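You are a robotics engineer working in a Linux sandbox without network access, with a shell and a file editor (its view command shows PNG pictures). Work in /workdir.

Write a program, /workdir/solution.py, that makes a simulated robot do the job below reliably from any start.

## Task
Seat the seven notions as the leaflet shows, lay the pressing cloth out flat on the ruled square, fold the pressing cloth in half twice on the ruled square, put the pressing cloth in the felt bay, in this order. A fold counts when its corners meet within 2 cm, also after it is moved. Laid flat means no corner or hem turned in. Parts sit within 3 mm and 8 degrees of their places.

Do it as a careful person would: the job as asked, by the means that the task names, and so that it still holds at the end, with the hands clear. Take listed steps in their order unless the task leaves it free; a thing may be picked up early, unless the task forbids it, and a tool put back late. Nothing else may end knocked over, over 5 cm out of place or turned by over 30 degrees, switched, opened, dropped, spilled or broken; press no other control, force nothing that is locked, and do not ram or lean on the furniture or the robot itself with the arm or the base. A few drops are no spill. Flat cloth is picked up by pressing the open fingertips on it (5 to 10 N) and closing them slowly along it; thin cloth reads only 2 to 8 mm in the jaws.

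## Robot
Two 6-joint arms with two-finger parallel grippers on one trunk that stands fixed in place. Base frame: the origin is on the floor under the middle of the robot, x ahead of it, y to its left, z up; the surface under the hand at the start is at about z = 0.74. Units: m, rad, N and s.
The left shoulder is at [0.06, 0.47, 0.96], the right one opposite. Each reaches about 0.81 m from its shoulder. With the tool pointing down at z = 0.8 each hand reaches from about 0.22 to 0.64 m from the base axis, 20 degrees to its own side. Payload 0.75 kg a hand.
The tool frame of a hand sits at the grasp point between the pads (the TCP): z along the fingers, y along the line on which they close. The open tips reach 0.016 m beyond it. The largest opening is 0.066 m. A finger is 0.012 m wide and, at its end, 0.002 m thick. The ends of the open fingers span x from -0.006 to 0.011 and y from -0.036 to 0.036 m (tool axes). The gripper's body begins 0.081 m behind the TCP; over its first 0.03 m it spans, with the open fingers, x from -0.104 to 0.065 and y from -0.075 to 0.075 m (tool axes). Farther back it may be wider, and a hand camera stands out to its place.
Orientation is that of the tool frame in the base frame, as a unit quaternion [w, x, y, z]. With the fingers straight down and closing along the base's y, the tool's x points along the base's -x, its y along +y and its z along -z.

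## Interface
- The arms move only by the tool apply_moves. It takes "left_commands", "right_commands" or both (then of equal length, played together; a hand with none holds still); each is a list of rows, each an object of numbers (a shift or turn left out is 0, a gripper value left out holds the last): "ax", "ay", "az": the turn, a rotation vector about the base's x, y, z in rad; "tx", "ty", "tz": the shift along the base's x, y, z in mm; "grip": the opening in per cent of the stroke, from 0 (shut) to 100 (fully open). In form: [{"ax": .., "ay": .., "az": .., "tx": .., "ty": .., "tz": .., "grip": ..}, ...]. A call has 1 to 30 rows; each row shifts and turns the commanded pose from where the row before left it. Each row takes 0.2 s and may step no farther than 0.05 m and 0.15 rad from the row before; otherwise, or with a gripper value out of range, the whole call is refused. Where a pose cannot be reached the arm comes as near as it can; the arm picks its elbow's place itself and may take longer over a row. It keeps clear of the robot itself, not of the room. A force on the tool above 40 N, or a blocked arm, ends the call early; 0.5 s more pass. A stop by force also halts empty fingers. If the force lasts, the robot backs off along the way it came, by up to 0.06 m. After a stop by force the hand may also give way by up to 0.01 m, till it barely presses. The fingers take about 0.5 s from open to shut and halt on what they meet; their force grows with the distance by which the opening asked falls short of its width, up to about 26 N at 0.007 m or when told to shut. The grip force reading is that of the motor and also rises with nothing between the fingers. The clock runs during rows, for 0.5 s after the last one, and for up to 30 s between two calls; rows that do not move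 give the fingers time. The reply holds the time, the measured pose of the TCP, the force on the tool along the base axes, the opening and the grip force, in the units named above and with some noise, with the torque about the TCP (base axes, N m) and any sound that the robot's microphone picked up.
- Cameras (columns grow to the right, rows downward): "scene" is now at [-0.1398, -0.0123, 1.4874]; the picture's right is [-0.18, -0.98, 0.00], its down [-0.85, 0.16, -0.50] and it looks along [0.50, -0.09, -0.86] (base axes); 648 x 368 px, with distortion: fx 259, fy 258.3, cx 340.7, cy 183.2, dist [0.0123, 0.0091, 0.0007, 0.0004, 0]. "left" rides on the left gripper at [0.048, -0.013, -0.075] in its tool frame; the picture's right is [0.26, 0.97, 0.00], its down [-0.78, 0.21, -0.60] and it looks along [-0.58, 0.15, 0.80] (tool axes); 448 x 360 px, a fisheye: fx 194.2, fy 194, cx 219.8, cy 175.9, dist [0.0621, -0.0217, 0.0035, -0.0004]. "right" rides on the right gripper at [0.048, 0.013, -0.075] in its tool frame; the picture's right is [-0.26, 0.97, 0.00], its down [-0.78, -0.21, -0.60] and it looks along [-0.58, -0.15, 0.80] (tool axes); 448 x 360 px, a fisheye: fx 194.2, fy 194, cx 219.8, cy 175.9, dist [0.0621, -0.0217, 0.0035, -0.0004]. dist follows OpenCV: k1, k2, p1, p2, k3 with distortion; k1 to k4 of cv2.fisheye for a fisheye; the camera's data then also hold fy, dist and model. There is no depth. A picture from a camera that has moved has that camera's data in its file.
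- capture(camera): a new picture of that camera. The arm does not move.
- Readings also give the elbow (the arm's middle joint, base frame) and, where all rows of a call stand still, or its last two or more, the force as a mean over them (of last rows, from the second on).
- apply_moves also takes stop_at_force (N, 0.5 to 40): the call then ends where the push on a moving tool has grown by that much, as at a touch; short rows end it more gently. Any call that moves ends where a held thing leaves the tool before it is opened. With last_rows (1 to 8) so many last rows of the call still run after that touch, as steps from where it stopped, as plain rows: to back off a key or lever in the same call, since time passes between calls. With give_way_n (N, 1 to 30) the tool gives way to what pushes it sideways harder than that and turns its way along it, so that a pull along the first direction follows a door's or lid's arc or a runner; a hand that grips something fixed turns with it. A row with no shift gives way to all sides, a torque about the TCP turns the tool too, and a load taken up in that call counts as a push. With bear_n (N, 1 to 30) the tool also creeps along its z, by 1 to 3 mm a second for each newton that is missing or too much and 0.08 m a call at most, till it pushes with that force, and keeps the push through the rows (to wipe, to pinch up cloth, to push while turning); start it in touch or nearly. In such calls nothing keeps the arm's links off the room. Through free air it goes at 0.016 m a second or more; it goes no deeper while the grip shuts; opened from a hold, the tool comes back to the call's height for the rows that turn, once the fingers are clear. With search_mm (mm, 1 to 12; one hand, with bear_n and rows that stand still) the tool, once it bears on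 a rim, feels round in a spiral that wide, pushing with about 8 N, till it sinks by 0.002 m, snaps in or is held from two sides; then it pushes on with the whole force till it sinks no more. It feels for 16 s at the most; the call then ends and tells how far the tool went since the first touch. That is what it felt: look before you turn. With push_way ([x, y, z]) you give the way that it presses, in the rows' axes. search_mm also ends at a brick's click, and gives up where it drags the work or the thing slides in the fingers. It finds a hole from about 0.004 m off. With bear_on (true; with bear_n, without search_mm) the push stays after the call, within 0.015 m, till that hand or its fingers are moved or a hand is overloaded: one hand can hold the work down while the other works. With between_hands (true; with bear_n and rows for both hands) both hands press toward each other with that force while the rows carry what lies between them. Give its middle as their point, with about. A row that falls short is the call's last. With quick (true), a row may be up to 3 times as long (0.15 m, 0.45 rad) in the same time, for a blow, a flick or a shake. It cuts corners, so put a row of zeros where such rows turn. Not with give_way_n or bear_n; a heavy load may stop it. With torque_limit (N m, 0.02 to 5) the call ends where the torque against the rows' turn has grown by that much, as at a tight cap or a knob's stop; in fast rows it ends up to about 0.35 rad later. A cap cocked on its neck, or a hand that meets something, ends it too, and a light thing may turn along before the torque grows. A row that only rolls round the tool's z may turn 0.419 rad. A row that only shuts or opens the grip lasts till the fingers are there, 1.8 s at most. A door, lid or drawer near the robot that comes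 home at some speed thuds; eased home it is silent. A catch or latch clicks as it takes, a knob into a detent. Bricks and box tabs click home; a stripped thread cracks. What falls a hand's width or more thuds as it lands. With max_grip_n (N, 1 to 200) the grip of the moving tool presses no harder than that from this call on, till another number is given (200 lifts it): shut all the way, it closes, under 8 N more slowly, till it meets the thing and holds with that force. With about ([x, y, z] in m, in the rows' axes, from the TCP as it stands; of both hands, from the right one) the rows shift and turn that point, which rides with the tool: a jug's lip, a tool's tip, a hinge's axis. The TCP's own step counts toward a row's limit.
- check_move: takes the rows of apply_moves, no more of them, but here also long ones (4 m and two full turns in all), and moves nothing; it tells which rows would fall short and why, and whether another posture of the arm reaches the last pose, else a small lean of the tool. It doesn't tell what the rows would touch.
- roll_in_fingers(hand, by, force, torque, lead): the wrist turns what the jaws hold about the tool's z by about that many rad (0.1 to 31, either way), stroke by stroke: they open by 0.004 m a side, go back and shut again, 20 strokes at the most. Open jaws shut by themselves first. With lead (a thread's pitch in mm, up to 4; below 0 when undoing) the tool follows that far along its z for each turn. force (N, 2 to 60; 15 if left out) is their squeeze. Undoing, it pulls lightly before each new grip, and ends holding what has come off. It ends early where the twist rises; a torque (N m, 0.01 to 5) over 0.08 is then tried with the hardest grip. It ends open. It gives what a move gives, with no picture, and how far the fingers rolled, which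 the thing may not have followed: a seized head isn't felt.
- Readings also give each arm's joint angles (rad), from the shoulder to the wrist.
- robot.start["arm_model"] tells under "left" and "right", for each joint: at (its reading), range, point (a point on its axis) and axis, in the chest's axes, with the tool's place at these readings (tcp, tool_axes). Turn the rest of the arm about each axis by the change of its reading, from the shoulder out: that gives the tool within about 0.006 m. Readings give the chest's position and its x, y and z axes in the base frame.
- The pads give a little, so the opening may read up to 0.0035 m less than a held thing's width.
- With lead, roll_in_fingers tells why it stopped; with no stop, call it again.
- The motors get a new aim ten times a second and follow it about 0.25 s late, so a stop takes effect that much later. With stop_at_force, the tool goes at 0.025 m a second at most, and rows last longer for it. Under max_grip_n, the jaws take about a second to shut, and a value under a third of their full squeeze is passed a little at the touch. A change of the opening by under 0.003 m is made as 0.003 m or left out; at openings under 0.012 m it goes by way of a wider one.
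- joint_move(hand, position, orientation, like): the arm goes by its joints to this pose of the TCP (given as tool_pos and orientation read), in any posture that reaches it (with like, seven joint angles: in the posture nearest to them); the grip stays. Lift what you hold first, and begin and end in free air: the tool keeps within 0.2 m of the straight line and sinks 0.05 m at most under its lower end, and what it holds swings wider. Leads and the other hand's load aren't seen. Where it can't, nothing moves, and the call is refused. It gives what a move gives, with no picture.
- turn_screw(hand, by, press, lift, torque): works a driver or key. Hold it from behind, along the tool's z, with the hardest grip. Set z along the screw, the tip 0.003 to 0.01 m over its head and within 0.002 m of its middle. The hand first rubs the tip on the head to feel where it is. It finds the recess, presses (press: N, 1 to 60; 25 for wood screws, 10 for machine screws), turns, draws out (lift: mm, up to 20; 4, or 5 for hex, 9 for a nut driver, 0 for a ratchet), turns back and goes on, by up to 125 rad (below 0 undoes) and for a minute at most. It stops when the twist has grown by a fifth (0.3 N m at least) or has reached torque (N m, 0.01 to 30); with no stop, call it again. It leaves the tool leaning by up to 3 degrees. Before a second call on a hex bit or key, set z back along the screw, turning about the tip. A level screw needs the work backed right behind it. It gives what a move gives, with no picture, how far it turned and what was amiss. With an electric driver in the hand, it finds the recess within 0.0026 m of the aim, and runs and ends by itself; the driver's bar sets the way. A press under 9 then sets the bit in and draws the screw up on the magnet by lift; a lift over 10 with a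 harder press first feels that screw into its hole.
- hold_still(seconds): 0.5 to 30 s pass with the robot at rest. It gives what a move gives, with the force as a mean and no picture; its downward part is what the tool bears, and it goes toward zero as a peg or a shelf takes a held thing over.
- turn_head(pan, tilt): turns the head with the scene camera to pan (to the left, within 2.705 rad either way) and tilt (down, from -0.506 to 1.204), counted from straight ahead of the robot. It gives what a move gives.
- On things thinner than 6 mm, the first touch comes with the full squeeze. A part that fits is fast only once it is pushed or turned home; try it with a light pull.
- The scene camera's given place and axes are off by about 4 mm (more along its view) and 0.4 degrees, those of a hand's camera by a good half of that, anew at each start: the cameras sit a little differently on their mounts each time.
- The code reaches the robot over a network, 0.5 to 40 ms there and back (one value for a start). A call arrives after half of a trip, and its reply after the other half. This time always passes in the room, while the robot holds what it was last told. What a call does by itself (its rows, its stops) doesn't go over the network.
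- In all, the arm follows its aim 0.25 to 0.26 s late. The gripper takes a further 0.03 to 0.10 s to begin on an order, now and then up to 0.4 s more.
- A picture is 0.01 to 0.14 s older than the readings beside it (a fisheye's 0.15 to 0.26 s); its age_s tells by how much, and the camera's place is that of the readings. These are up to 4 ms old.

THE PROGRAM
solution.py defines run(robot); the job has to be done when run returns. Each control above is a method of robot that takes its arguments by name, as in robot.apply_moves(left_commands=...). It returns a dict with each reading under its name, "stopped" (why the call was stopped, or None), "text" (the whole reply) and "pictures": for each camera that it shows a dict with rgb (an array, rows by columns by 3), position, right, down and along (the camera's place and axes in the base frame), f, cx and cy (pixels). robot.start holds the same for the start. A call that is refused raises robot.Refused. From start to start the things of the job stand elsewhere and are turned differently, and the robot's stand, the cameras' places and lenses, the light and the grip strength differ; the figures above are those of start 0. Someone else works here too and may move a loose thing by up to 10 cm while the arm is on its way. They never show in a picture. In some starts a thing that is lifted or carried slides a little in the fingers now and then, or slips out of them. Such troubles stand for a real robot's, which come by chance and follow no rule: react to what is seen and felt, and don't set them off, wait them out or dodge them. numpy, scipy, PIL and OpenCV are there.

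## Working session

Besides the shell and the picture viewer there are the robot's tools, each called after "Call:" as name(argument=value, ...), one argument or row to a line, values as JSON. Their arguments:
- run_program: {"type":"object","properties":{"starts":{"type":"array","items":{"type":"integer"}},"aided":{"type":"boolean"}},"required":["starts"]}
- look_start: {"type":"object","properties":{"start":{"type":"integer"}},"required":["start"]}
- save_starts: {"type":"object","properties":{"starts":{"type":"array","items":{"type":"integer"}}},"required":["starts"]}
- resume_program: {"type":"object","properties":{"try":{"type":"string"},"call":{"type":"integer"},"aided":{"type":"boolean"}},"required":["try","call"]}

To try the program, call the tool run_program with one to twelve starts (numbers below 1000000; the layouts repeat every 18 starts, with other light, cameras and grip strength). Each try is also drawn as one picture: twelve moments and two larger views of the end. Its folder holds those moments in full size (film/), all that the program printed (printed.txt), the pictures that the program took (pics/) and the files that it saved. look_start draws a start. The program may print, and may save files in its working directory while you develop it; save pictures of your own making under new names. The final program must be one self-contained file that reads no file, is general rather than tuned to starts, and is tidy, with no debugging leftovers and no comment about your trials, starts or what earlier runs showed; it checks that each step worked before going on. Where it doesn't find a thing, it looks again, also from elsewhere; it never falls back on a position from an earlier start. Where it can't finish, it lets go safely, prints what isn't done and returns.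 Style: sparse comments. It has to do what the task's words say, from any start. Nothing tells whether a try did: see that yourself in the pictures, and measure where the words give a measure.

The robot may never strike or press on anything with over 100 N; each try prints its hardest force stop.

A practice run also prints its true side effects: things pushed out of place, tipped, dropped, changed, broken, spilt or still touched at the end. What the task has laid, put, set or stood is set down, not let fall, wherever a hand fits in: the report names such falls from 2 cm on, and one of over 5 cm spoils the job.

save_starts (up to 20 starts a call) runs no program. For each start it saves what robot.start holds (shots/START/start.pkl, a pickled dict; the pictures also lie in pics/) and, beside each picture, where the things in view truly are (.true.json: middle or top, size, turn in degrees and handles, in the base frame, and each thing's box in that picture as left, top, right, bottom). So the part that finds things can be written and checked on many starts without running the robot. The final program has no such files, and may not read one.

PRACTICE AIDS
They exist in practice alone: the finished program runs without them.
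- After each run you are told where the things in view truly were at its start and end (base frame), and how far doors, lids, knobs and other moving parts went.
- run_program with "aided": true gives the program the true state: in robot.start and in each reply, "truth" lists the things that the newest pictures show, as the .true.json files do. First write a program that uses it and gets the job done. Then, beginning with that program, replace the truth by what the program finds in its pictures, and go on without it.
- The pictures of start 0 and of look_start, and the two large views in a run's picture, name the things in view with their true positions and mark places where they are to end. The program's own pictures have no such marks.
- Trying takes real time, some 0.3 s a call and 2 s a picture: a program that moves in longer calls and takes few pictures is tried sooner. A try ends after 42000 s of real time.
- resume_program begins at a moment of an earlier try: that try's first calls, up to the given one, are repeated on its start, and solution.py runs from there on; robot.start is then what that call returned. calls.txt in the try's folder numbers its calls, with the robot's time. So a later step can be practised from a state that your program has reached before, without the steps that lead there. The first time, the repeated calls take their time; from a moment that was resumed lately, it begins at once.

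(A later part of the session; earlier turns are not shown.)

```bash
cd /workdir && cat src/f_notions.py src/i_job.py
```

```text
OVERHEAD = 0.835
PITCHES = (0, -0.15, 0.15, -0.3, 0.3, -0.45, 0.45, -0.6)
# Places and yaws from the middle of the ruled square.
LOOKOUTS = {"left": [(-0.07, 0.32, 0.2, -0.2), (-0.07, 0.44, 0.2, -0.2), (0.02, 0.27, 0.2, -0.3), (-0.12, 0.44, 0.16, -1.5),
                     (-0.12, 0.32, 0.16, -1.3), (-0.08, 0.17, 0.2, -0.6), (0.04, 0.24, 0.16, -0.3), (-0.12, 0.26, 0.16, 0.9),
                     (0.0, 0.46, 0.17, 0.0)],
            "right": [(-0.08, -0.3, 0.19, 0.0), (-0.1, -0.25, 0.2, -0.5), (-0.08, -0.38, 0.2, 0.5), (-0.02, -0.3, 0.24, 0.0),
                      (-0.12, -0.2, 0.17, 1.4), (-0.08, -0.1, 0.2, 0.3), (-0.08, 0.03, 0.2, 0.6), (0.03, -0.08, 0.2, 0.4)]}


def tray_solids(tray, notions):
    """The tray's walls and the things that stand on its board."""
    x, y = BAY_SIZE / 2
    walls = [([-x - 0.007, -y - 0.007], [-x, y + 0.007]), ([x, -y - 0.007], [x + 0.007, y + 0.007]),
             ([-x, -y - 0.007], [x, -y]), ([-x, y], [x, y + 0.007])]
    solids = [Solid(tray, BAY + np.r_[low, -BOARD], BAY + np.r_[high, 0.028]) for low, high in walls]
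    for notion in notions:
        empty = (notion.radius + 0.005 if notion.ringed else 0.006, notion.entry)
        solids.append(post(tray(notion.seat), *((notion.radius + 0.003, notion.height) if notion.seated else empty)))
    return solids


def loose(notions):
    return [notion for notion in notions if not notion.seated and notion.pose is not None]


def obstacles(rig, notions, but):
    others = [notion for notion in notions if notion is not but]
    return surroundings(rig) + [notion.solid() for notion in loose(others)] + tray_solids(rig.tray, others)


def clear_look(rig, arm):
    view = look_on_mat(rig, arm)
    view.clear = in_clear(view)
    return view


def rise_to(arm, z):
    return arm.pose.shifted(UP * max(0, z - tip_of(arm)[2]))


def lookouts(rig, arm, near=None):
    """Takes the hand to its lookouts one by one, those first that are near a given place."""
    rig.make_way(arm)
    poses = [arm.over(rig.mat([x, y, z]), yaw) for x, y, z, yaw in LOOKOUTS[arm.name]]
    for pose in poses if near is None else sorted(poses, key=lambda pose: length((pose.p - near)[:2])):
        rig.go(arm, [rise_to(arm, OVERHEAD), pose], within=0.02)
        yield


def floor_plan(rig):
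    """Where loose notions may stand."""
    plan = Plan((0.18, rig.mat.p[0] + 0.2), rig.mat.p[1] + np.array([-0.52, 0.62]), 0.0015, TABLE + 0.003)
    plan.points[(np.abs(rig.tray.local(plan.points)[..., :2]) < [0.18, 0.125]).all(-1), 2] = rig.tray.p[2]
    plan.points[(np.abs(rig.mat.local(plan.points)[..., :2]) < [0.18, 0.17]).all(-1) & (plan.points[..., 2] < TABLE + BOARD), 2] = TABLE
    return plan


def identify(notions, views, plan):
    """Places those notions anew that were not known or whose old place these views show; False if some are missing."""
    sought = [notion for notion in notions if not notion.seated and (notion.pose is None or any(map(notion.in_sight, views)))]
    taken = [notion for notion in notions if notion not in sought]

    def place(notion, colour, least):
        poses = [pose for rating, pose in sightings(notion, views, plan, 30)
                 if rating * 0.5 ** sum(length(pose.p - p) < 0.015 for p in notion.missed_at) > least
                 and all(length((pose.p - other.pose.p)[:2]) > 0.8 * (other.radius + notion.radius) for other in taken)
                 and (not notion.thread or thread_colour(views, pose.p) == colour)]
        notion.pose = poses[0] if poses else None
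        taken.extend([notion] * bool(poses))

    for notion in sorted(sought, key=lambda notion: -notion.radius):
        place(notion, notion.thread, 0.21 if len(views) < 8 else 0.12)
    reels = [notion for notion in sought if notion.thread and notion.pose is None]
    if len(reels) == 1 and len(views) > 4:
        place(reels[0], None, 0.35)
    return len(taken) == len(notions)


def find_notions(rig, notions, near=None):
    """Looks from more and more places while loose notions are missing."""
    views, plan = [], floor_plan(rig)
    for arm in rig.arms[::-1 if near is not None and near[1] < rig.mat.p[1] + 0.18 else 1]:
        rig.let_go([arm], OPENING, 1)
        for _ in lookouts(rig, arm, near):
            views.append(clear_look(rig, arm))
            if len(views) >= 2 + (near is None) and identify(notions, views, plan):
                return


def spot(notion, view, within=0.02):
    """The notion's pose if the view shows it standing about where it was."""
    x, y, z = notion.pose.p
    plan = Plan((x - 0.04 - within, x + 0.04 + within), (y - 0.04 - within, y + 0.04 + within), 0.001, z)
    for _, pose in sightings(notion, [view], plan, 3):
        if length(pose.p - notion.pose.p) < within:
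            return pose
    fits = [notion.fit(view, view.clear, notion.pose.shifted(UP * z), [0.003, 0.003, 0.002, 0, 0, 0], [8, 5, 3, 2]) for z in (0, -0.005, 0.005)]
    return next((fit.pose for fit in fits if fit.shown > 0.7 and fit.share > 0.65), None)


def holding(hold, foot, yaw):
    """The hand's pose that stands what it holds at this place."""
    return Pose(foot, turn(UP * yaw)) * hold.inverse()


def ways(arm, hold, foot, width, solids):
    """The yaws at which the hand fits in at this place, each after its cost, the easiest first."""
    options = []
    for swing in np.radians(np.arange(-150, 151, 10)):
        pose = holding(hold, foot, arm.outward(foot) + swing)
        room = clearance(pose, width, solids) if arm.reaches(pose) else 0
        if room > 0:
            options.append((0.1 * swing ** 2 + 3 * max(0, 1 - room / 0.012) ** 2, arm.outward(foot) + swing))
    return sorted(options)


def plan_pick(arm, notion, goal, solids, twist=None):
    """The easiest hold and yaw for taking the notion so that it can be stood at the goal, turned by the twist."""
    options = []
    for pitch in PITCHES:
        R = tool_axes(0.0, [pitch, 0])
        hold = Pose(UP * notion.waist - R @ [0, 0, TIP - (notion.waist - notion.tips) / np.cos(pitch)], R).inverse()
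        puts = ways(arm, hold, goal, 2 * notion.radius + 0.01, solids)
        takes = ways(arm, hold, notion.pose.p, 2 * notion.radius + 0.014, solids) if puts else []
        options += [(a + b + 3 * abs(pitch), hold, take) for (a, take), (b, put) in itertools.product(takes, puts)
                    if twist is None or abs(wrap(put - take - twist)) < 0.09]
        if any(cost < 0.3 + 3 * abs(pitch) for cost, _, _ in options):
            break
    return min(options, key=lambda option: option[0])[1:] if options else None


def holds(arm, notion):
    return 1.45 * notion.radius - 0.002 < arm.width < 2 * notion.radius + 0.003


def check_hold(arm, notion, view):
    """Measures how the notion sits between the fingers; False if it is not there."""
    if not holds(arm, notion):
        return False
    hand, clear = view.pose * view.mount.inverse(), np.ones_like(view.clear)
    fit = notion.fit(view, clear, hand * notion.hold, [0.002, 0.0005, 0.002, 0.002, notion.height / 2, 0], [5, 3, 2, 2])
    if fit.share < 0.7:
        fits = [notion.fit(view, clear, hand * notion.hold * Pose([x, 0, z], turn([0, tilt, 0])), [0.004, 0.0005, 0.004, 0.002, 0.1, 0], [8, 5, 3, 2])
                for x, z, tilt in lattice([-0.004, 0, 0.004], [0.005, 0, -0.005, -0.01], [-0.2, 0, 0.2])]
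        fits = [other for other in fits if abs((hand.local(other.pose(UP * notion.waist)) - notion.hold(UP * notion.waist))[0]) < 0.007]
        fit = max([fit] + fits, key=lambda other: other.share + 0.18 * (other is fit))
    if fit.share > 0.5:
        notion.hold = hand.inverse() * fit.pose
    notion.pose = hand * notion.hold
    return True


def approach(rig, arm, notion, choose):
    """Takes the open hand to just over the notion while looking at it; gives the hold and yaw, or None."""
    height, last = OVERHEAD - notion.pose.p[2], None
    for _ in range(6):
        way = choose()
        if way is None:
            return None
        goal = holding(way[0], notion.pose.p, way[1])
        near = last is not None and length(last.p - goal.p) < 0.005 and length(last.twist_to(goal)[3:]) < 0.2
        if near and height < notion.height + 0.011:
            return way
        if near:
            height = notion.height + 0.01
            rig.go(arm, goal.shifted(UP * (height - notion.tips)), 0.015, min(2 * notion.radius + 0.022, OPENING), 0.002)
        else:
            height = OVERHEAD - notion.pose.p[2]
            rig.go(arm, [rise_to(arm, OVERHEAD), goal.shifted(UP * (height - notion.tips))], width=OPENING, within=0.006)
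        view, last = clear_look(rig, arm), goal
        seen = spot(notion, view)
        if seen is None:
            notion.missed_at.append(notion.pose.p)
            return None
        notion.pose = Pose(at_height(seen.p, notion.pose.p[2]), seen.R)
        if notion.cue is yellow and notion.tab is None:
            notion.tab = tab_bearing(view, seen)
    return None


def pick_up(rig, arm, notion, choose):
    rig.make_way(arm)
    way = approach(rig, arm, notion, choose)
    if way is None:
        return False
    hold, yaw = way
    pose, opening = holding(hold, notion.pose.p, yaw), min(2 * notion.radius + 0.014, OPENING)
    if rig.move({arm: [pose.shifted(UP * (notion.height - notion.tips + 0.006)), pose]}, 0.007, {arm: opening}):
        rig.settle({arm: pose}, 0.0018, 3)
        rig.grip({arm: 2 * notion.radius - 0.003}, 4)
        rig.grip({arm: 0.0}, 2)
        notion.hold = arm.pose.inverse() * Pose(notion.pose.p, turn(UP * yaw))
        notion.hold.p[1] = 0
        notion.tab = None if notion.tab is None else notion.tab - yaw
        rig.move({arm: arm.pose.shifted(UP * 0.015)}, 0.008)
        if check_hold(arm, notion, clear_look(rig, arm)):
            return True
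    rig.let_go([arm], opening)
    return False


def carry(rig, arm, notion, goal, solids):
    """Takes the held notion to above the goal, no higher than what lies between asks for."""
    points = np.concatenate([hand_points(arm.width), notion.hold(notion.points)])
    for level in np.arange(max((goal * notion.hold).p[2], TABLE + 0.022), 0.84, 0.01):
        route = [pose.shifted(UP * max(0, level - (pose * notion.hold).p[2])) for pose in (arm.pose, goal)]
        if all(solid.gap(arm.between(*route, t)(points)) > 0.02 for t in np.linspace(0, 1, 25) for solid in solids if solid is not PLATFORM):
            break
    return rig.go(arm, route, 0.022, within=0.004) and holds(arm, notion)


def release(rig, arm, notion):
    rig.grip({arm: arm.width + 0.003}, 3)
    rig.let_go([arm], 2 * notion.radius + 0.009, 2)
    rig.move({arm: [arm.pose.shifted(UP * (notion.height - notion.tips + 0.004)), rise_to(arm, OVERHEAD)]}, 0.012)


def relay_place(rig, solids):
    """A free crossing of the ruling that both hands reach."""
    aim = np.array([max(0.31, rig.mat.p[0] - 0.15), min(0.0, rig.mat.p[1] + 0.15), TABLE])
    return min(rig.mat(lattice(*np.outer(MAT, np.arange(-3, 4) / 8), [0])),
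               key=lambda p: length(p - aim) + 5 * max(0, 0.06 - min(solid.gap(p[None] + UP * 0.01) for solid in solids)))


def stand_at_relay(rig, arm, notion, solids):
    place = relay_place(rig, solids)
    for _ in range(3):
        options = ways(arm, notion.hold, place, arm.width + 0.012, solids)
        yaw = options[0][1] if options else arm.outward(place)
        if not (carry(rig, arm, notion, holding(notion.hold, place + UP * 0.01, yaw), solids) and check_hold(arm, notion, clear_look(rig, arm))):
            return False
        if notion.pose.R[2, 2] > 0.97:
            break
    rig.go(arm, holding(notion.hold, place + UP * 0.006, yaw), 0.01, within=0.003)
    rig.move({arm: holding(notion.hold, place - UP * 0.0005, yaw)}, 0.003)
    release(rig, arm, notion)
    notion.pose = Pose(place, np.eye(3))
    return True


def hand_over(rig, arm, notion, notions):
    """Stands the notion on the ruled square, where the right hand takes it best."""
    solids = obstacles(rig, notions, notion)
    return (pick_up(rig, arm, notion, lambda: plan_pick(arm, notion, relay_place(rig, solids), solids))
            and stand_at_relay(rig, arm, notion, solids))


def look_at_tray(rig, notions, held=None):
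    """The view of the right camera with the tray's pose in it, which also checks what the hand holds."""
    view = clear_look(rig, rig.right)
    if held and not check_hold(rig.right, held, view):
        return view, None
    hidden = [held.pose(held.points)] if held else []
    hidden += [notion.pose(notion.points) for notion in notions if notion.seated]
    tray = see_tray(view, rig.tray, hidden)
    if tray is not None:
        rig.tray = flat_pose(0, 0, bearing(tray.R[:, 0]), TABLE + BOARD)
        rig.tray.p[:2] = (tray([-0.12, 0, 0]) - rig.tray([-0.12, 0, 0]))[:2]
        for notion in notions:
            if notion.seated:
                notion.pose = rig.tray * Pose(notion.seat, np.eye(3))
    return view, tray


def find_tray(rig, notions):
    if rig.right.width < 0.002:
        rig.let_go([rig.right], OPENING, 1)
    if not any(look_at_tray(rig, notions)[1] for _ in lookouts(rig, rig.right)):
        raise Failed("the fitting tray was not found")


def off_seat(rig, notion, notions):
    """Where the held notion's foot is from its seat and how much it tilts, with the seat's place; None if unseen."""
    tray = look_at_tray(rig, notions, notion)[1]
    if tray is None:
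        return None
    seat = tray(notion.seat)
    return notion.pose.p - seat, length(np.cross(notion.pose.R[:, 2], tray.R[:, 2])), seat


def line_up(rig, notion, notions, yaw, aim):
    """Brings the held notion to this offset from its seat and gives the seat's place; None if that is not near."""
    for _ in range(4):
        seen = off_seat(rig, notion, notions)
        if seen is None or length((seen[0] - aim)[:2]) > 0.015:
            return None
        off, tilt, seat = seen
        if length((off - aim)[:2]) < 0.002 and abs((off - aim)[2]) < 0.004 and tilt < 0.05:
            break
        rig.go(rig.right, holding(notion.hold, seat + aim, yaw), 0.008, within=0.0012)
    return seat


def insert(rig, notion, notions, yaw):
    """Lowers the notion onto its seat; where it catches on the way in, it is tried a little aside."""
    arm = rig.right
    for aside in [np.zeros(3)] * 2 + list(0.0015 * heading(np.array([0, 2, 1, 3]) * np.pi / 2)):
        seat = line_up(rig, notion, notions, yaw, aside + UP * (notion.entry + 0.007))
        if seat is None:
            return False
        rig.move({arm: [holding(notion.hold, seat + aside + UP * (notion.entry + z), yaw) for z in (0.003, -0.005)]}, 0.0025)
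        seen = off_seat(rig, notion, notions)
        if seen is None:
            return False
        off, tilt, seat = seen
        if off[2] < notion.entry - 0.0025 and length(off[:2]) < 0.0035 and tilt < (0.17 if notion.ringed else 0.09):
            tips = (tip_of(arm) - notion.pose.p)[2]
            low = max(0.0015, notion.ringed * (notion.entry + 0.002 - tips))
            if off[2] > low + 0.001:
                rig.move({arm: arm.pose.shifted(UP * (low - off[2]))}, 0.004)
            return True
        rig.move({arm: arm.pose.shifted(UP * (notion.entry + 0.007 - off[2]))}, 0.005)
    return False


def sits_home(rig, notion, notions):
    notion.seated, notion.pose = True, rig.tray * Pose(notion.seat, np.eye(3))
    view, tray = look_at_tray(rig, notions)
    home = (tray or rig.tray) * Pose(notion.seat, np.eye(3))
    fit = notion.fit(view, view.clear, home, [0.002, 0.002, 0.0003, 0.02, 0.02, 0], [5, 3, 2, 2], notion.ringed * (notion.entry + 0.003) - 0.001)
    off = home.local(fit.pose(UP * notion.height / 2)) - UP * notion.height / 2
    tilt = length(np.cross(fit.pose.R[:, 2], home.R[:, 2]))
    notion.seated = fit.share > 0.4 and length(off[:2]) < 0.0045 and off[2] < 0.006 and tilt < 0.14
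    return notion.seated


def plan_seating(rig, notion, solids):
    """The tape measure's tab is to face the tray's front, as on the leaflet."""
    twist = None if notion.tab is None else bearing(-rig.tray.R[:, 0]) - notion.tab
    return plan_pick(rig.right, notion, rig.tray(notion.seat), solids, twist)


def seat_notion(rig, notion, notions):
    arm, solids = rig.right, obstacles(rig, notions, notion)
    if not pick_up(rig, arm, notion, lambda: plan_seating(rig, notion, solids)):
        return False
    for _ in range(3):
        seat, solids = rig.tray(notion.seat), obstacles(rig, notions, notion)
        options = ways(arm, notion.hold, seat, arm.width + 0.009, solids)
        if not options:
            return False
        yaw = options[0][1]
        if notion.tab is not None:
            wanted = bearing(-rig.tray.R[:, 0]) - notion.tab
            yaw = wanted if any(abs(wrap(wanted - option[1])) < 0.18 for option in options) else yaw
        above = holding(notion.hold, seat + UP * (notion.entry + 0.008), yaw)
        if not carry(rig, arm, notion, above, solids + [Solid(rig.tray, [-0.18, -0.125, -BOARD], [0.18, 0.125, 0.03])]):
            return False
        if insert(rig, notion, notions, yaw):
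            release(rig, arm, notion)
            return sits_home(rig, notion, notions)
        if not holds(arm, notion) or length(rig.tray(notion.seat) - seat) < 0.01:
            return False
    return False


def seat_notions(rig):
    notions = the_notions()
    find_tray(rig, notions)
    for notion in notions:
        near, relayed = None, False
        for _ in range(10):
            if notion.pose is None:
                find_notions(rig, notions, near)
            if notion.pose is None:
                break
            notion.tab = None
            arm = rig.right if length(rig.right.lean_to_reach(notion.pose.p + UP * 0.03)) == 0 else rig.left
            if relayed or (arm is rig.right and notion.cue is not yellow and plan_seating(rig, notion, obstacles(rig, notions, notion))):
                arm, relayed = rig.right, False
                if seat_notion(rig, notion, notions):
                    break
            else:
                relayed = hand_over(rig, arm, notion, notions)
            if not relayed and notion.hold is not None and holds(arm, notion):
                relayed = stand_at_relay(rig, arm, notion, obstacles(rig, notions, notion))
            if not relayed:
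                near, notion.pose = arm.pose.p, None
            if arm is rig.right and not relayed:
                find_tray(rig, notions)
        if not notion.seated:
            raise Failed(f"the {notion.name} could not be seated")
    return notions


def make_room(rig, notions):
    """Notes where the two trays stand, and moves the cloth's place aside if one is on the ruled square."""
    left = pink_tray_edge(survey(rig).view, rig.mat)
    right = rig.mat.local(rig.tray(lattice([-0.18, 0.18], [0.125], [0])))[:, 1].max()
    rig.fixtures = tray_solids(rig.tray, notions) + [Solid(rig.mat, [-0.22, left, 0], [0.05, left + 0.26, 0.013])]
    rig.free, middle = (right + 0.01, left - 0.008), (left + right) / 2
    rig.cloth_y = np.clip(np.clip(0, min(right + 0.18, middle), max(left - 0.175, middle)), -0.02, 0.035)
WHOLE, STRIP, TURNED_STRIP, QUARTER = (1, 1), (1, 0.5), (0.5, 1), (0.5, 0.5)


def lies_as(cloth, shape, leeway=1):
    """Whether the cloth is a rectangle with these parts of its width across and along the ruled square."""
    corners = cloth.sheet()
    return (corners is not None and abs(cloth.area / (np.prod(shape) * CLOTH ** 2) - 0.99) < 0.13 * leeway
            and np.abs(sides_of(corners) - CLOTH * np.array(shape * 2)).max() < 0.035 * leeway)


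def reshape(rig, cloth, step, before, after):
    """The cloth once the step has given it its new shape; None if it has lost the old one instead."""
    for _ in range(5):
        if cloth is None or not lies_as(cloth, before):
            break
        if not step(rig, cloth):
            put_down(rig)
        cloth = survey(rig)
        if lies_as(cloth, after):
            return cloth
    return None


def spread_and_fold(rig):
    cloth = smooth(rig) if hang_and_lay(rig) else None
    cloth = reshape(rig, cloth, first_fold, WHOLE, STRIP)
    cloth = reshape(rig, cloth, turn_strip, STRIP, TURNED_STRIP)
    return reshape(rig, cloth, second_fold, TURNED_STRIP, QUARTER)


def take_by_fold(rig, cloth):
    """Takes all four layers at the middle of the fold, which lies on the right."""
    arm, corners = rig.right, cloth.sheet()
    grip = SideGrip(rig, [arm], lengthwise(corners))
    edge, left = at_height(0.47 * corners[1].p + 0.53 * corners[2].p, TABLE), grip.inward[arm]
    hover(rig, grip.under({arm: edge}, -0.02, 0))
    seen = close_map(rig, arm, 0.006).outermost(edge - 0.025 * grip.ahead, left, 0.02)
    if seen is None or abs((seen - edge) @ left) > 0.016:
        return False
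    grip.scoop({arm: edge + left * ((seen - edge) @ left)}, [(0.006, 0.002), (0.012, 0.002), (0.019, 0.003)])
    if arm.width < 0.002:
        grip.give_up()
        return False
    return True


def lay_in_bay(rig):
    """Draws the cloth by its fold over the wall of the bay, so that the loose corners trail and stay flat."""
    def at(y, z, width=0.0):
        return grip.leaning(arm, rig.tray(BAY + [0, y, z]), 0.76, width)

    arm, left = rig.right, rig.tray.R[:, 1]
    grip, widths = SideGrip(rig, [arm], rig.tray.R[:, 0]), np.linspace(0, 0.016, 4)[1:]
    rig.move({arm: [arm.pose.shifted(UP * 0.025 - 0.01 * left), at(0.19, 0.06), at(0.08, 0.06), at(0, 0.05), at(-0.05, 0.035),
                    at(-0.045, 0.009)]}, 0.009)
    rig.play({arm: [at(-0.045, 0.009, width) for width in widths]}, {arm: widths})
    rig.let_go([arm], widths[-1], 1)
    rig.move({arm: [arm.pose.shifted(UP * 0.015 - 0.02 * left), arm.pose.shifted(UP * 0.08 - 0.06 * left)]}, 0.008)


def lies_in_bay(rig):
    checks = find_checks(survey(rig).view, rig.mat)
    return checks is not None and (np.abs(rig.tray.local(checks) - BAY)[:, :2] < BAY_SIZE / 2).all()


def stow(rig, cloth, notions):
    draw_taut(rig, cloth)
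    for _ in range(6):
        cloth = survey(rig)
        if not lies_as(cloth, QUARTER, 2):
            break
        corners = cloth.sheet()
        fold = bearing(rig.folded_side) + wrap(bearing(lengthwise(corners)) - bearing(rig.folded_side), np.pi / 2)
        angle = wrap(bearing(-rig.tray.R[:, 1]) - fold)
        goal = rig.mat([min(0.425 - rig.mat.p[0], 0.02), rig.cloth_y + 0.035, 0])
        if abs(angle) > 0.3 or length(middle_of(corners) - goal) > 0.035:
            slide_folded(rig, middle_of(corners), goal, angle + np.clip(angle / 2, -0.3, 0.3))
            rig.folded_side = -rig.tray.R[:, 1]
            continue
        find_tray(rig, notions)
        if take_by_fold(rig, cloth):
            lay_in_bay(rig)
            if lies_in_bay(rig):
                return True
    return False


def run(robot):
    rig, left_to_do = Rig(robot), "seating the notions, folding the cloth and stowing it"
    try:
        rig.park(*rig.arms)
        calibrate_scene(rig)
        for arm in rig.arms[::-1]:
            rig.make_way(arm)
            calibrate_arm(rig, arm)
        notions = seat_notions(rig)
        left_to_do = "folding the cloth and stowing it"
        make_room(rig, notions)
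        for _ in range(12):
            cloth = spread_and_fold(rig)
            if cloth is not None and stow(rig, cloth, notions):
                return
        raise Failed("no attempt left the cloth folded in the bay")
    except (Failed, robot.Refused) as trouble:
        put_down(rig)
        rig.park(*rig.arms)
        print(f"Not done: {left_to_do} ({trouble}).")
```

```bash
cd /workdir && cat src/g_cloth.py
```

```text
INSET = 0.022
CHANCE = np.random.default_rng(0)


def surroundings(rig):
    leaflet = rig.mat * Pose([MAT[0] / 2, 0, 0], turn([0, 0.35, 0]))
    return [PLATFORM, Solid(leaflet, [0, -0.24, 0], [0.05, 0.26, 0.29])] + rig.fixtures


def touching(p, yaw, lean):
    """The pose in which both fingertips touch the level of p, on either side of it."""
    R = tool_axes(yaw, lean * heading(yaw)[:2])
    return Pose(p - R @ [0.001, 0, TIP] + UP * 0.005 * abs(np.sin(lean)), R)


def pinch_pose(arm, p, ridge, width, solids, stray=0.45):
    """The easiest pose that pinches up a ridge through p, with its cost; None if there is none."""
    ridge = arm.outward(p) + wrap(ridge - arm.outward(p), np.pi)
    options = sorted(((lean ** 2 + 3 * off ** 2 + 0.1 * (ridge + off - arm.outward(p)) ** 2, ridge + off, lean)
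                      for off in np.linspace(-stray, stray, 7) for lean in np.radians(np.arange(-19, 39, 3.8))))
    for cost, yaw, lean in options:
        pose = touching(p, yaw, lean)
        if arm.reaches(pose) and clearance(pose, width, solids) > 0.005:
            pose.cost = cost
            return pose
    return None


def corner_pose(arm, corner, way, solids):
    """Two of the cloth's corners fold along their diagonal; the others buckle there and are pinched square to the hem."""
    if corner.folds_diagonally:
        return pinch_pose(arm, at_height(corner.p + INSET * corner.inward, TABLE), bearing(corner.inward), 0.05, solids)
    hem, ridge = (turn(UP * sense * way * arm.side * np.pi / 4) @ corner.inward for sense in (1, -1))
    return pinch_pose(arm, at_height(corner.p + 0.03 * hem + 0.015 * ridge, TABLE), bearing(ridge), 0.05, solids, 0.15)


def way_to_lay(a, b):
    """1 if cloth held by these corners, a on the left, lies as it is when drawn away from the robot; else -1."""
    return 1 if np.cross(b.p - a.p, a.inward + b.inward)[2] < 0 else -1


def holds_cloth(arm):
    return 0.0007 < arm.width < 0.012


def press(rig, poses, widths, load=6.5):
    above = {arm: pose.shifted(UP * 0.008) for arm, pose in poses.items()}
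    rig.move({arm: [pose.shifted(UP * 0.03), pose] for arm, pose in above.items()}, 0.02, widths)
    rig.settle(above, 0.0015, 4)
    return rig.play({arm: [pose.shifted(UP * z) for z in (0.005, 0.002, 0, 0, 0)] for arm, pose in poses.items()},
                    loads=np.array([0, 0, 0, 0.5, 1]) * load)


def gather(rig, poses, width, load=6.5, pace=0.006):
    """Shuts the fingers along the cloth under pressure, which a stopped call takes off."""
    press(rig, poses, dict.fromkeys(poses, width), load)
    for _ in range(6):
        if rig.grip(dict.fromkeys(poses, 0.0), int(max(arm.width for arm in poses) / pace) + 1):
            return
        rig.play({arm: [arm.pose.shifted(UP * (pose.p[2] - arm.pose.p[2]))] * 2 for arm, pose in poses.items()}, loads=load)


def pinch(rig, poses, width):
    """A narrow, light pinch takes the top layer alone, a wide one takes all that lies under the fingers."""
    gather(rig, poses, width, 130 * width)
    rig.move({arm: arm.pose.shifted(UP * 0.02) for arm in poses}, 0.008)
    return all(holds_cloth(arm) for arm in poses)


def survey(rig):
    rig.park(*rig.arms)
    rig.pause()
    return ClothMap(rig.scene(), rig.mat, free=rig.free)


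def close_map(rig, arm, height=0.001):
    return ClothMap(look_on_mat(rig, arm), rig.mat, 0.001, height, rig.free)


def hover(rig, poses, width=OPENING):
    """Takes the hands to where their cameras have these poses' fingertips in clear view."""
    routes = {}
    for arm, pose in poses.items():
        spot = pose.shifted(UP * 0.075)
        routes[arm] = [arm.pose.shifted(UP * np.clip(0.86 - arm.pose.p[2], 0, 0.2)), spot.shifted(UP * 0.05), spot]
    rig.move(routes, 0.035, dict.fromkeys(poses, width))


def corner_near(rig, arm, p, within=0.03):
    corners = close_map(rig, arm).corners(p, within)
    return corners[0] if corners else None


def fingertip(arm, p, yaw=None):
    """The pose in which the shut fingers end at p."""
    lean = arm.lean_to_reach(p + UP * TIP) - np.clip((0.26 - p[0]) / 0.04, 0, 1) * np.array([0.25, 0])
    R = tool_axes(arm.outward(p) if yaw is None else yaw, lean)
    return Pose(p - R @ [0.001, 0, TIP] + UP * 0.005 * np.sin(length(lean)), R)


def can_touch(arm, p):
    return length(arm.lean_to_reach(p + UP * TIP)) < 0.6 and p[0] > 0.21


def put_finger(rig, arm, p, load=6.0):
    pose = fingertip(arm, p)
    rig.go(arm, [arm.pose.shifted(UP * np.clip(0.84 - arm.pose.p[2], 0, 0.2)), pose.shifted(UP * 0.08),
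                 pose.shifted(UP * 0.03)], width=0.0, within=0.003)
    return rig.play({arm: [pose.shifted(UP * z) for z in (0.022, 0.012, 0.005, 0.001, 0, 0)]},
                    loads=np.array([0, 0, 0, 0, 0.5, 1]) * load)


def stroke(rig, arm, route, load=6.0, step=0.012):
    points = np.concatenate([np.linspace(a, b, int(length(b - a) / step) + 2)[1:] for a, b in zip(route, route[1:])])
    poses = [fingertip(arm, p) for p in itertools.takewhile(lambda p: can_touch(arm, p), points)]
    return bool(poses) and rig.play({arm: poses}, loads=load)


def lift(rig, *arms, by=0.05):
    rig.move({arm: arm.pose.shifted(UP * by) for arm in arms}, 0.02)


def release_cloth(rig, arms, away=np.zeros(3)):
    """Lets go and lifts the hands, shutting them to feel whether cloth has clung to a finger."""
    for width in (0.034, 0.05, OPENING):
        rig.let_go(arms, width)
        rig.move({arm: [arm.pose.shifted(away + UP * 0.025), arm.pose.shifted(2 * away + UP * 0.06)] for arm in arms}, 0.015)
        rig.grip(dict.fromkeys(arms, 0.0))
        arms = [arm for arm in arms if holds_cloth(arm)]
        if not arms:
            return
        rig.move({arm: arm.pose.shifted(-2 * away - UP * 0.055) for arm in arms}, 0.015)


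def put_down(rig):
    """Lowers whatever cloth the hands hold and lets go of it."""
    arms = [arm for arm in rig.arms if arm.width < 0.014]
    low = {arm: arm.pose.shifted(UP * (TABLE + 0.025 - tip_of(arm)[2])) for arm in arms if holds_cloth(arm)}
    low = {arm: pose for arm, pose in low.items() if pose.p[2] < arm.pose.p[2] and pose(hand_points(0))[:, 2].min() > TABLE + 0.015}
    if low:
        rig.move(low, 0.015)
    if arms:
        release_cloth(rig, arms)


def slide(rig, route):
    """Draws the cloth along under a fingertip, with the arm that gets farthest and pulls rather than pushes."""
    def ease(arm):
        points = np.linspace(route[0], route[-1], 12)
        reached = len(list(itertools.takewhile(lambda p: can_touch(arm, p), points)))
        return reached - length(arm.lean_to_reach(route[-1] + UP * TIP))

    arm = max(rig.arms, key=ease)
    if can_touch(arm, route[0]):
        rig.make_way(arm)
        if put_finger(rig, arm, route[0]):
            stroke(rig, arm, route)
        lift(rig, arm)


def shift_cloth(rig, local, shift):
    """Slides the cloth, known by points on it in the mat's frame, by its leading side."""
    across = np.abs((local - local.mean(0)) @ [shift[1], -shift[0]]) / length(shift)
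    depth = local @ unit(shift)
    lane = across < max(0.03, across.min() + 0.01)
    start = local[lane & (depth > depth[lane].max() - 0.025)].mean(0) - 0.008 * unit(shift)
    end = np.clip(start + shift, [-0.17, 2 * rig.cloth_y - 0.17], [0.16, 0.2])
    gate = [[0.09, 0.15]] if start[1] > 0.22 else []
    slide(rig, [rig.mat([x, y, 0]) for x, y in [start] + gate + [end]])


def shift_corner(rig, corner, shift):
    """Slides a corner by the point nearest to it that a fingertip reaches."""
    spots = [at_height(corner.p + depth * corner.inward, TABLE) for depth in np.arange(0.04, 0.14, 0.01)]
    start = next((p for p in spots if any(can_touch(arm, p) for arm in rig.arms)), spots[-1])
    slide(rig, [start, start + shift])


def shake_out(rig, spots):
    """Pinches the cloth up at the first of these spots that a hand gets to and lays it trailing on the ruled square."""
    for spot, arm in itertools.product(spots, rig.arms[::-1]):
        pose = pinch_pose(arm, spot, 0.0, 0.04, surroundings(rig), 1.5)
        if pose is not None:
            hover(rig, {arm: pose})
            look_on_mat(rig, arm)
            if pinch(rig, {arm: pose}, 0.04):
                route = [cloth_place(rig)([0, arm.side * y, z]) for y, z in ((-0.1, 0.36), (-0.04, 0.25), (0.13, 0.02))]
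                rig.move({arm: [arm.over(p) for p in [spot + UP * 0.36] + route]}, 0.018)
            release_cloth(rig, [arm])
            return
    raise Failed("the cloth lies where the fingers do not get to it")


def bring_onto_mat(rig, middle, within):
    for _ in range(8):
        cloth = survey(rig)
        checks = find_checks(cloth.view, rig.mat)
        if checks is not None and rig.tray.local(checks.mean(0))[1] < 0.125:
            spots = sorted(checks, key=lambda p: length(p - rig.tray(BAY)))
            shake_out(rig, [at_height(p, rig.tray.p[2]) for p in spots[::20]])
        elif checks is not None:
            local = rig.mat.local(checks)[:, :2]
            shift = np.add(middle, [0, rig.cloth_y]) - (local.min(0) + local.max(0)) / 2
            if length(shift) < within:
                return cloth
            shift_cloth(rig, local, shift * (1 + 0.015 / length(shift)))
    raise Failed("the cloth could not be brought onto the ruled square")


def held_at(rig, x, z, inward, slack):
    """Both hands with a hem, x ahead of the middle of the ruled square and z above it.

    inward is the angle from the x axis at which the diagonals run into the cloth from the held corners.
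    """
    poses = {}
    for arm in rig.arms:
        p = rig.mat([x, rig.cloth_y + arm.side * (CLOTH / 2 - arm.inset - slack), z])
        lean = arm.lean_to_reach(p + UP * 0.01, REACH + 0.005)
        lean = lean if length(lean) > 0.25 else 0.25 * heading(arm.outward(p))[:2]
        yaw = arm.outward(p) + np.clip(wrap(arm.twist - arm.side * inward - arm.outward(p)), -1.6, 1.6)
        R = tool_axes(yaw, lean)
        poses[arm] = Pose(p - R @ [0, 0, TIP - 0.004], R)
    return poses


def carry_hem(rig, stations, step=0.018):
    stations = [held_at(rig, *station) for station in stations]
    return rig.move({arm: [station[arm] for station in stations] for arm in rig.arms}, step)


def choose_pair(rig, cloth):
    """Two points of the outline for the left and right hand, and the shift that brings both within reach.

    Neighbouring corners come first. Cloth that has been handled is doubled on the side by which it hung, so that
    side comes last, and chance keeps a choice that did not help from being made for ever.
    """
    solids, options = surroundings(rig), []
    room = max(0.0, rig.mat.local(cloth.plan.points[cloth.mask])[:, 0].min(initial=0) + 0.21)
    shifts = sorted((shift for shift in lattice(*[np.arange(-3, 4) * 0.03] * 2, [0]) if shift[0] >= -room), key=length)
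    for pair in itertools.permutations(cloth.corners()[:6], 2):
        a, b = pair
        span = length(a.p - b.p)
        if not 0.06 < span < CLOTH + 0.02 or a.p[1] < b.p[1] - 0.04:
            continue
        doubt = a.misfit + b.misfit + (0 if a.next_to(b) else 0.7 + 3 * abs(span - 0.27))
        if rig.folded_side is not None:
            side = unit((a.p + b.p) / 2 - cloth.plan.points[cloth.mask].mean(0))
            doubt += 4 * abs(span - 0.28) + max(0.0, side @ rig.folded_side) ** 4 + 0.6 * CHANCE.random()
        for shift in shifts:
            moved = [Corner(corner.p + shift, corner.hems, corner.blue, corner.misfit) for corner in pair]
            if length(shift) and any((np.abs(rig.mat.local(c.p)[:2]) > MAT / 2 - 0.02).any() for c in moved):
                continue
            poses = [corner_pose(arm, corner, way_to_lay(a, b), solids) for arm, corner in zip(rig.arms, moved)]
            if None not in poses:
                options.append((doubt + poses[0].cost + poses[1].cost + 6 * length(shift), a, b, shift))
                break
    return min(options, key=lambda option: option[0])[1:] if options else None


def take_corner(rig, arm, corner, way, solids):
    for width in [0.05] * 4 if rig.folded_side is None else (0.035, 0.039, 0.044, 0.05):
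        pose = corner_pose(arm, corner, way, solids) or arm.over(at_height(corner.p, TABLE + TIP))
        hover(rig, {arm: pose})
        seen = corner_near(rig, arm, corner.p, 0.09)
        if seen is None:
            return False
        moved, corner = length(seen.p - corner.p), seen
        pose = corner_pose(arm, corner, way, solids)
        if moved > 0.035:
            continue
        if pose is None:
            return False
        if pinch(rig, {arm: pose}, width if corner.folds_diagonally else min(width, 0.044)):
            arm.twist = yaw_and_lean(pose.R)[0] - bearing(corner.inward)
            arm.inset = 0.025 if corner.folds_diagonally else 0.041
            return True
    return False


def take_two_corners(rig, a, b, way):
    """Takes the corners one after the other; the first is lifted aside to make room for the other hand."""
    orders = []
    for (first, own), (second, other) in itertools.permutations(zip(rig.arms, (a, b))):
        aside = other.p + 0.235 * unit(unit(own.p - other.p) + [0, 1.2 * first.side, 0])
        if length(a.p - b.p) > 0.235 and a.p[1] - b.p[1] > 0.19:
            aside = own.p
        orders.append((length(aside - rig.mat.p), first, own, aside, second, other))
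    _, first, own, aside, second, other = min(orders, key=lambda order: order[0])
    if not take_corner(rig, first, own, way, surroundings(rig)):
        return False
    if aside is not own.p:
        yaw = yaw_and_lean(first.pose.R)[0]
        rig.move({first: [first.over(p + UP * 0.06, yaw) for p in (own.p, aside)]}, 0.015)
    return take_corner(rig, second, other, way, surroundings(rig) + hand_solids(first.pose)) and holds_cloth(first)


def cloth_place(rig):
    """Where the spread cloth is to lie: on the ruled square, with its corners in reach."""
    return rig.mat * flat_pose(max(0.412 - rig.mat.p[0], -0.008), rig.cloth_y, 0, 0)


def draw_along(rig, paths):
    """Presses shut fingertips on the cloth and takes it along these paths."""
    starts = {arm: path[0] for arm, path in paths.items()}
    if any(length(arm.pose.p - start.p) > 0.06 for arm, start in starts.items()):
        hover(rig, starts, 0.0)
    done = press(rig, starts, dict.fromkeys(starts, 0.0)) and rig.play(paths, loads=6.0)
    lift(rig, *paths)
    return done


def lay_out(rig, way):
    """Lets the cloth hang from both hands and lays it down trailing, away from the robot if way is 1."""
    inward = np.pi / 2 + way * np.pi / 4
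    start = max(0.21 - rig.mat.p[0], -0.24) if way > 0 else -0.16
    end = way * rig.mat.local(cloth_place(rig).p)[0] + 0.132
    x = np.clip(rig.mat.local((rig.left.pose.p + rig.right.pose.p) / 2)[0], -0.1, 0.05)
    if not carry_hem(rig, [(x, 0.12, inward, 0.005)]):
        return False
    slack = (CLOTH - rig.left.inset - rig.right.inset - length(tip_of(rig.left) - tip_of(rig.right))) / 2
    if slack > 0.017:
        carry_hem(rig, [(x, 0.12, inward, min(2 * slack, 0.06))])
    else:
        slack = 0.0
    if not carry_hem(rig, [(x, 0.315, inward, slack), (way * start, 0.31, inward, slack)]):
        return False
    rig.pause(1.0)
    path = [(0, 0.285), (0.13, 0.27), (0.25, 0.255), (0.43, 0.22), (0.55, 0.195), (0.71, 0.144), (0.87, 0.082), (0.96, 0.033), (1, 0.01)]
    carry_hem(rig, [(way * (start + t * (end - start)), z, inward, slack) for t, z in path], 0.014)
    return not slack and all(tip_of(arm)[2] < TABLE + 0.04 for arm in rig.arms)


def spread_pinches(rig, way):
    """Lets go of the laid cloth and draws the two pinched corners apart."""
    ahead, left = way * rig.mat.R[:, 0], rig.mat.R[:, 1]
    spots = {arm: at_height(tip_of(arm), TABLE) - 0.012 * ahead for arm in rig.arms}
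    release_cloth(rig, rig.arms, 0.01 * ahead)
    paths = {arm: [fingertip(arm, spot + t * 0.016 * arm.side * left) for t in np.linspace(0, 1, 7)] for arm, spot in spots.items()}
    rig.move({arm: path[0].shifted(UP * 0.045) for arm, path in paths.items()})
    draw_along(rig, paths)


def close_look(rig, arm, corner):
    """The corner as the hand's camera shows it from above."""
    hover(rig, {arm: fingertip(arm, corner.p + 0.01 * corner.inward)})
    return close_map(rig, arm).square_corner(corner) or corner


def sweep_out(rig, arm, corner, pin):
    """Brushes a corner that is turned over outward, while the other hand holds the cloth down."""
    other = rig.right if arm is rig.left else rig.left
    put_finger(rig, other, pin)
    start, end = (corner.p + depth * corner.inward + UP * 0.0035 for depth in (2 * corner.short + 0.025, 0.012))
    pose = fingertip(arm, start)
    rig.go(arm, [pose.shifted(UP * 0.06), pose.shifted(UP * 0.02), pose], 0.02, width=0.013, within=0.001)
    stroke(rig, arm, [start, end], 0, 0.005)
    rig.play({arm: [fingertip(arm, at_height(end, TABLE))] * 4}, loads=np.array([2, 5, 6, 6]))
    lift(rig, arm, other)
    rig.park(other)


def draw_out(rig, arm, corner, pin):
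    """Pushes a pleat back off the tip that lies under it and draws that tip out, while the other hand holds the cloth down."""
    other = rig.right if arm is rig.left else rig.left
    put_finger(rig, other, pin, 8.0)
    start, deep, end = (at_height(corner.p + depth * corner.inward, TABLE) for depth in (corner.short - 0.012, corner.short + 0.024, 0.0))
    pose = fingertip(arm, start + UP * 0.004)
    rig.go(arm, [pose.shifted(UP * 0.06), pose.shifted(UP * 0.02), pose], 0.02, width=0.0, within=0.001)
    stroke(rig, arm, [start + UP * 0.004, deep + UP * 0.004], 0, 0.005)
    rig.play({arm: [fingertip(arm, deep)] * 4}, loads=np.array([2, 4, 5, 5]))
    stroke(rig, arm, [deep, end], 5.0, 0.005)
    lift(rig, arm, other)
    rig.park(other)


def sides_of(corners):
    """The lengths of the near, right, far and left side."""
    return np.array([length(a.p - b.p) for a, b in zip(corners, corners[1:] + corners[:1])])


def middle_of(corners):
    return at_height(np.mean([corner.p for corner in corners], 0), TABLE)


def lengthwise(corners):
    return unit(corners[2].p + corners[3].p - corners[0].p - corners[1].p)


def square_up(rig, cloth):
    """Slides the spread cloth to its place under two fingertips; False if it lies there already."""
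    corners = cloth.sheet()
    now = Pose(middle_of(corners), turn(UP * bearing(lengthwise(corners))))
    twist = now.twist_to(cloth_place(rig))
    if length(twist[:2]) < (0.025 if cloth.enclosed > 0.93 else 0.01) and abs(twist[5]) < 0.12:
        return False
    draw_along(rig, {arm: [fingertip(arm, now.nudged(1.1 * t * twist)([0, arm.side * (0.115 + min(0.004, 0.02 * t)), 0]))
                           for t in np.linspace(0, 1, 20)] for arm in rig.arms})
    return True


def smooth(rig):
    """The spread cloth once no corner is turned in; None if brushing does not get it flat."""
    swept, slides = np.zeros(4), 0
    while True:
        cloth = survey(rig)
        corners = cloth.sheet()
        if corners is None or cloth.area < 0.72 * CLOTH ** 2:
            return None
        if slides < 3 and square_up(rig, cloth):
            slides += 1
            continue
        for i in np.argsort([-corner.short for corner in corners]):
            arm, corner = rig.left if i in (0, 3) else rig.right, corners[i]
            if corner.short > 0.008:
                rig.make_way(arm)
                corner = close_look(rig, arm, corner)
            if corner.short > (0.007, 0.011, 0.012, 0.013)[int(swept[i])]:
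                break
        else:
            return cloth if cloth.area > 0.9 * CLOTH ** 2 and cloth.dent(corners) < 0.014 else None
        if swept[i] == 3:
            return None
        swept[i] += 1
        flatten = draw_out if corner.missing > 0.0009 else sweep_out
        flatten(rig, arm, corner, (corners[3 - i].p + corners[i ^ 1].p * 2 + corners[i ^ 2].p * 3) / 6)


def hang_and_lay(rig):
    cloth = bring_onto_mat(rig, [np.interp(rig.mat.p[0], [0.45, 0.5], [-0.025, -0.045]), -0.02], 0.025)
    for _ in range(3):
        pair = choose_pair(rig, cloth)
        if pair is None:
            shake_out(rig, [at_height(p, TABLE) for p in [c.p + INSET * c.inward for c in cloth.corners()] + list(cloth.rim[::40])])
            return False
        a, b, shift = pair
        way = way_to_lay(a, b)
        if not length(shift):
            break
        for arm, corner in zip(rig.arms, (a, b)):
            if corner_pose(arm, corner, way, surroundings(rig)) is None:
                shift_corner(rig, corner, shift * 1.3)
        cloth = survey(rig)
    done = take_two_corners(rig, a, b, way) and lay_out(rig, way)
    rig.folded_side = way * rig.mat.R[:, 0]
    if done:
        spread_pinches(rig, way)
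    else:
        put_down(rig)
    return done
```

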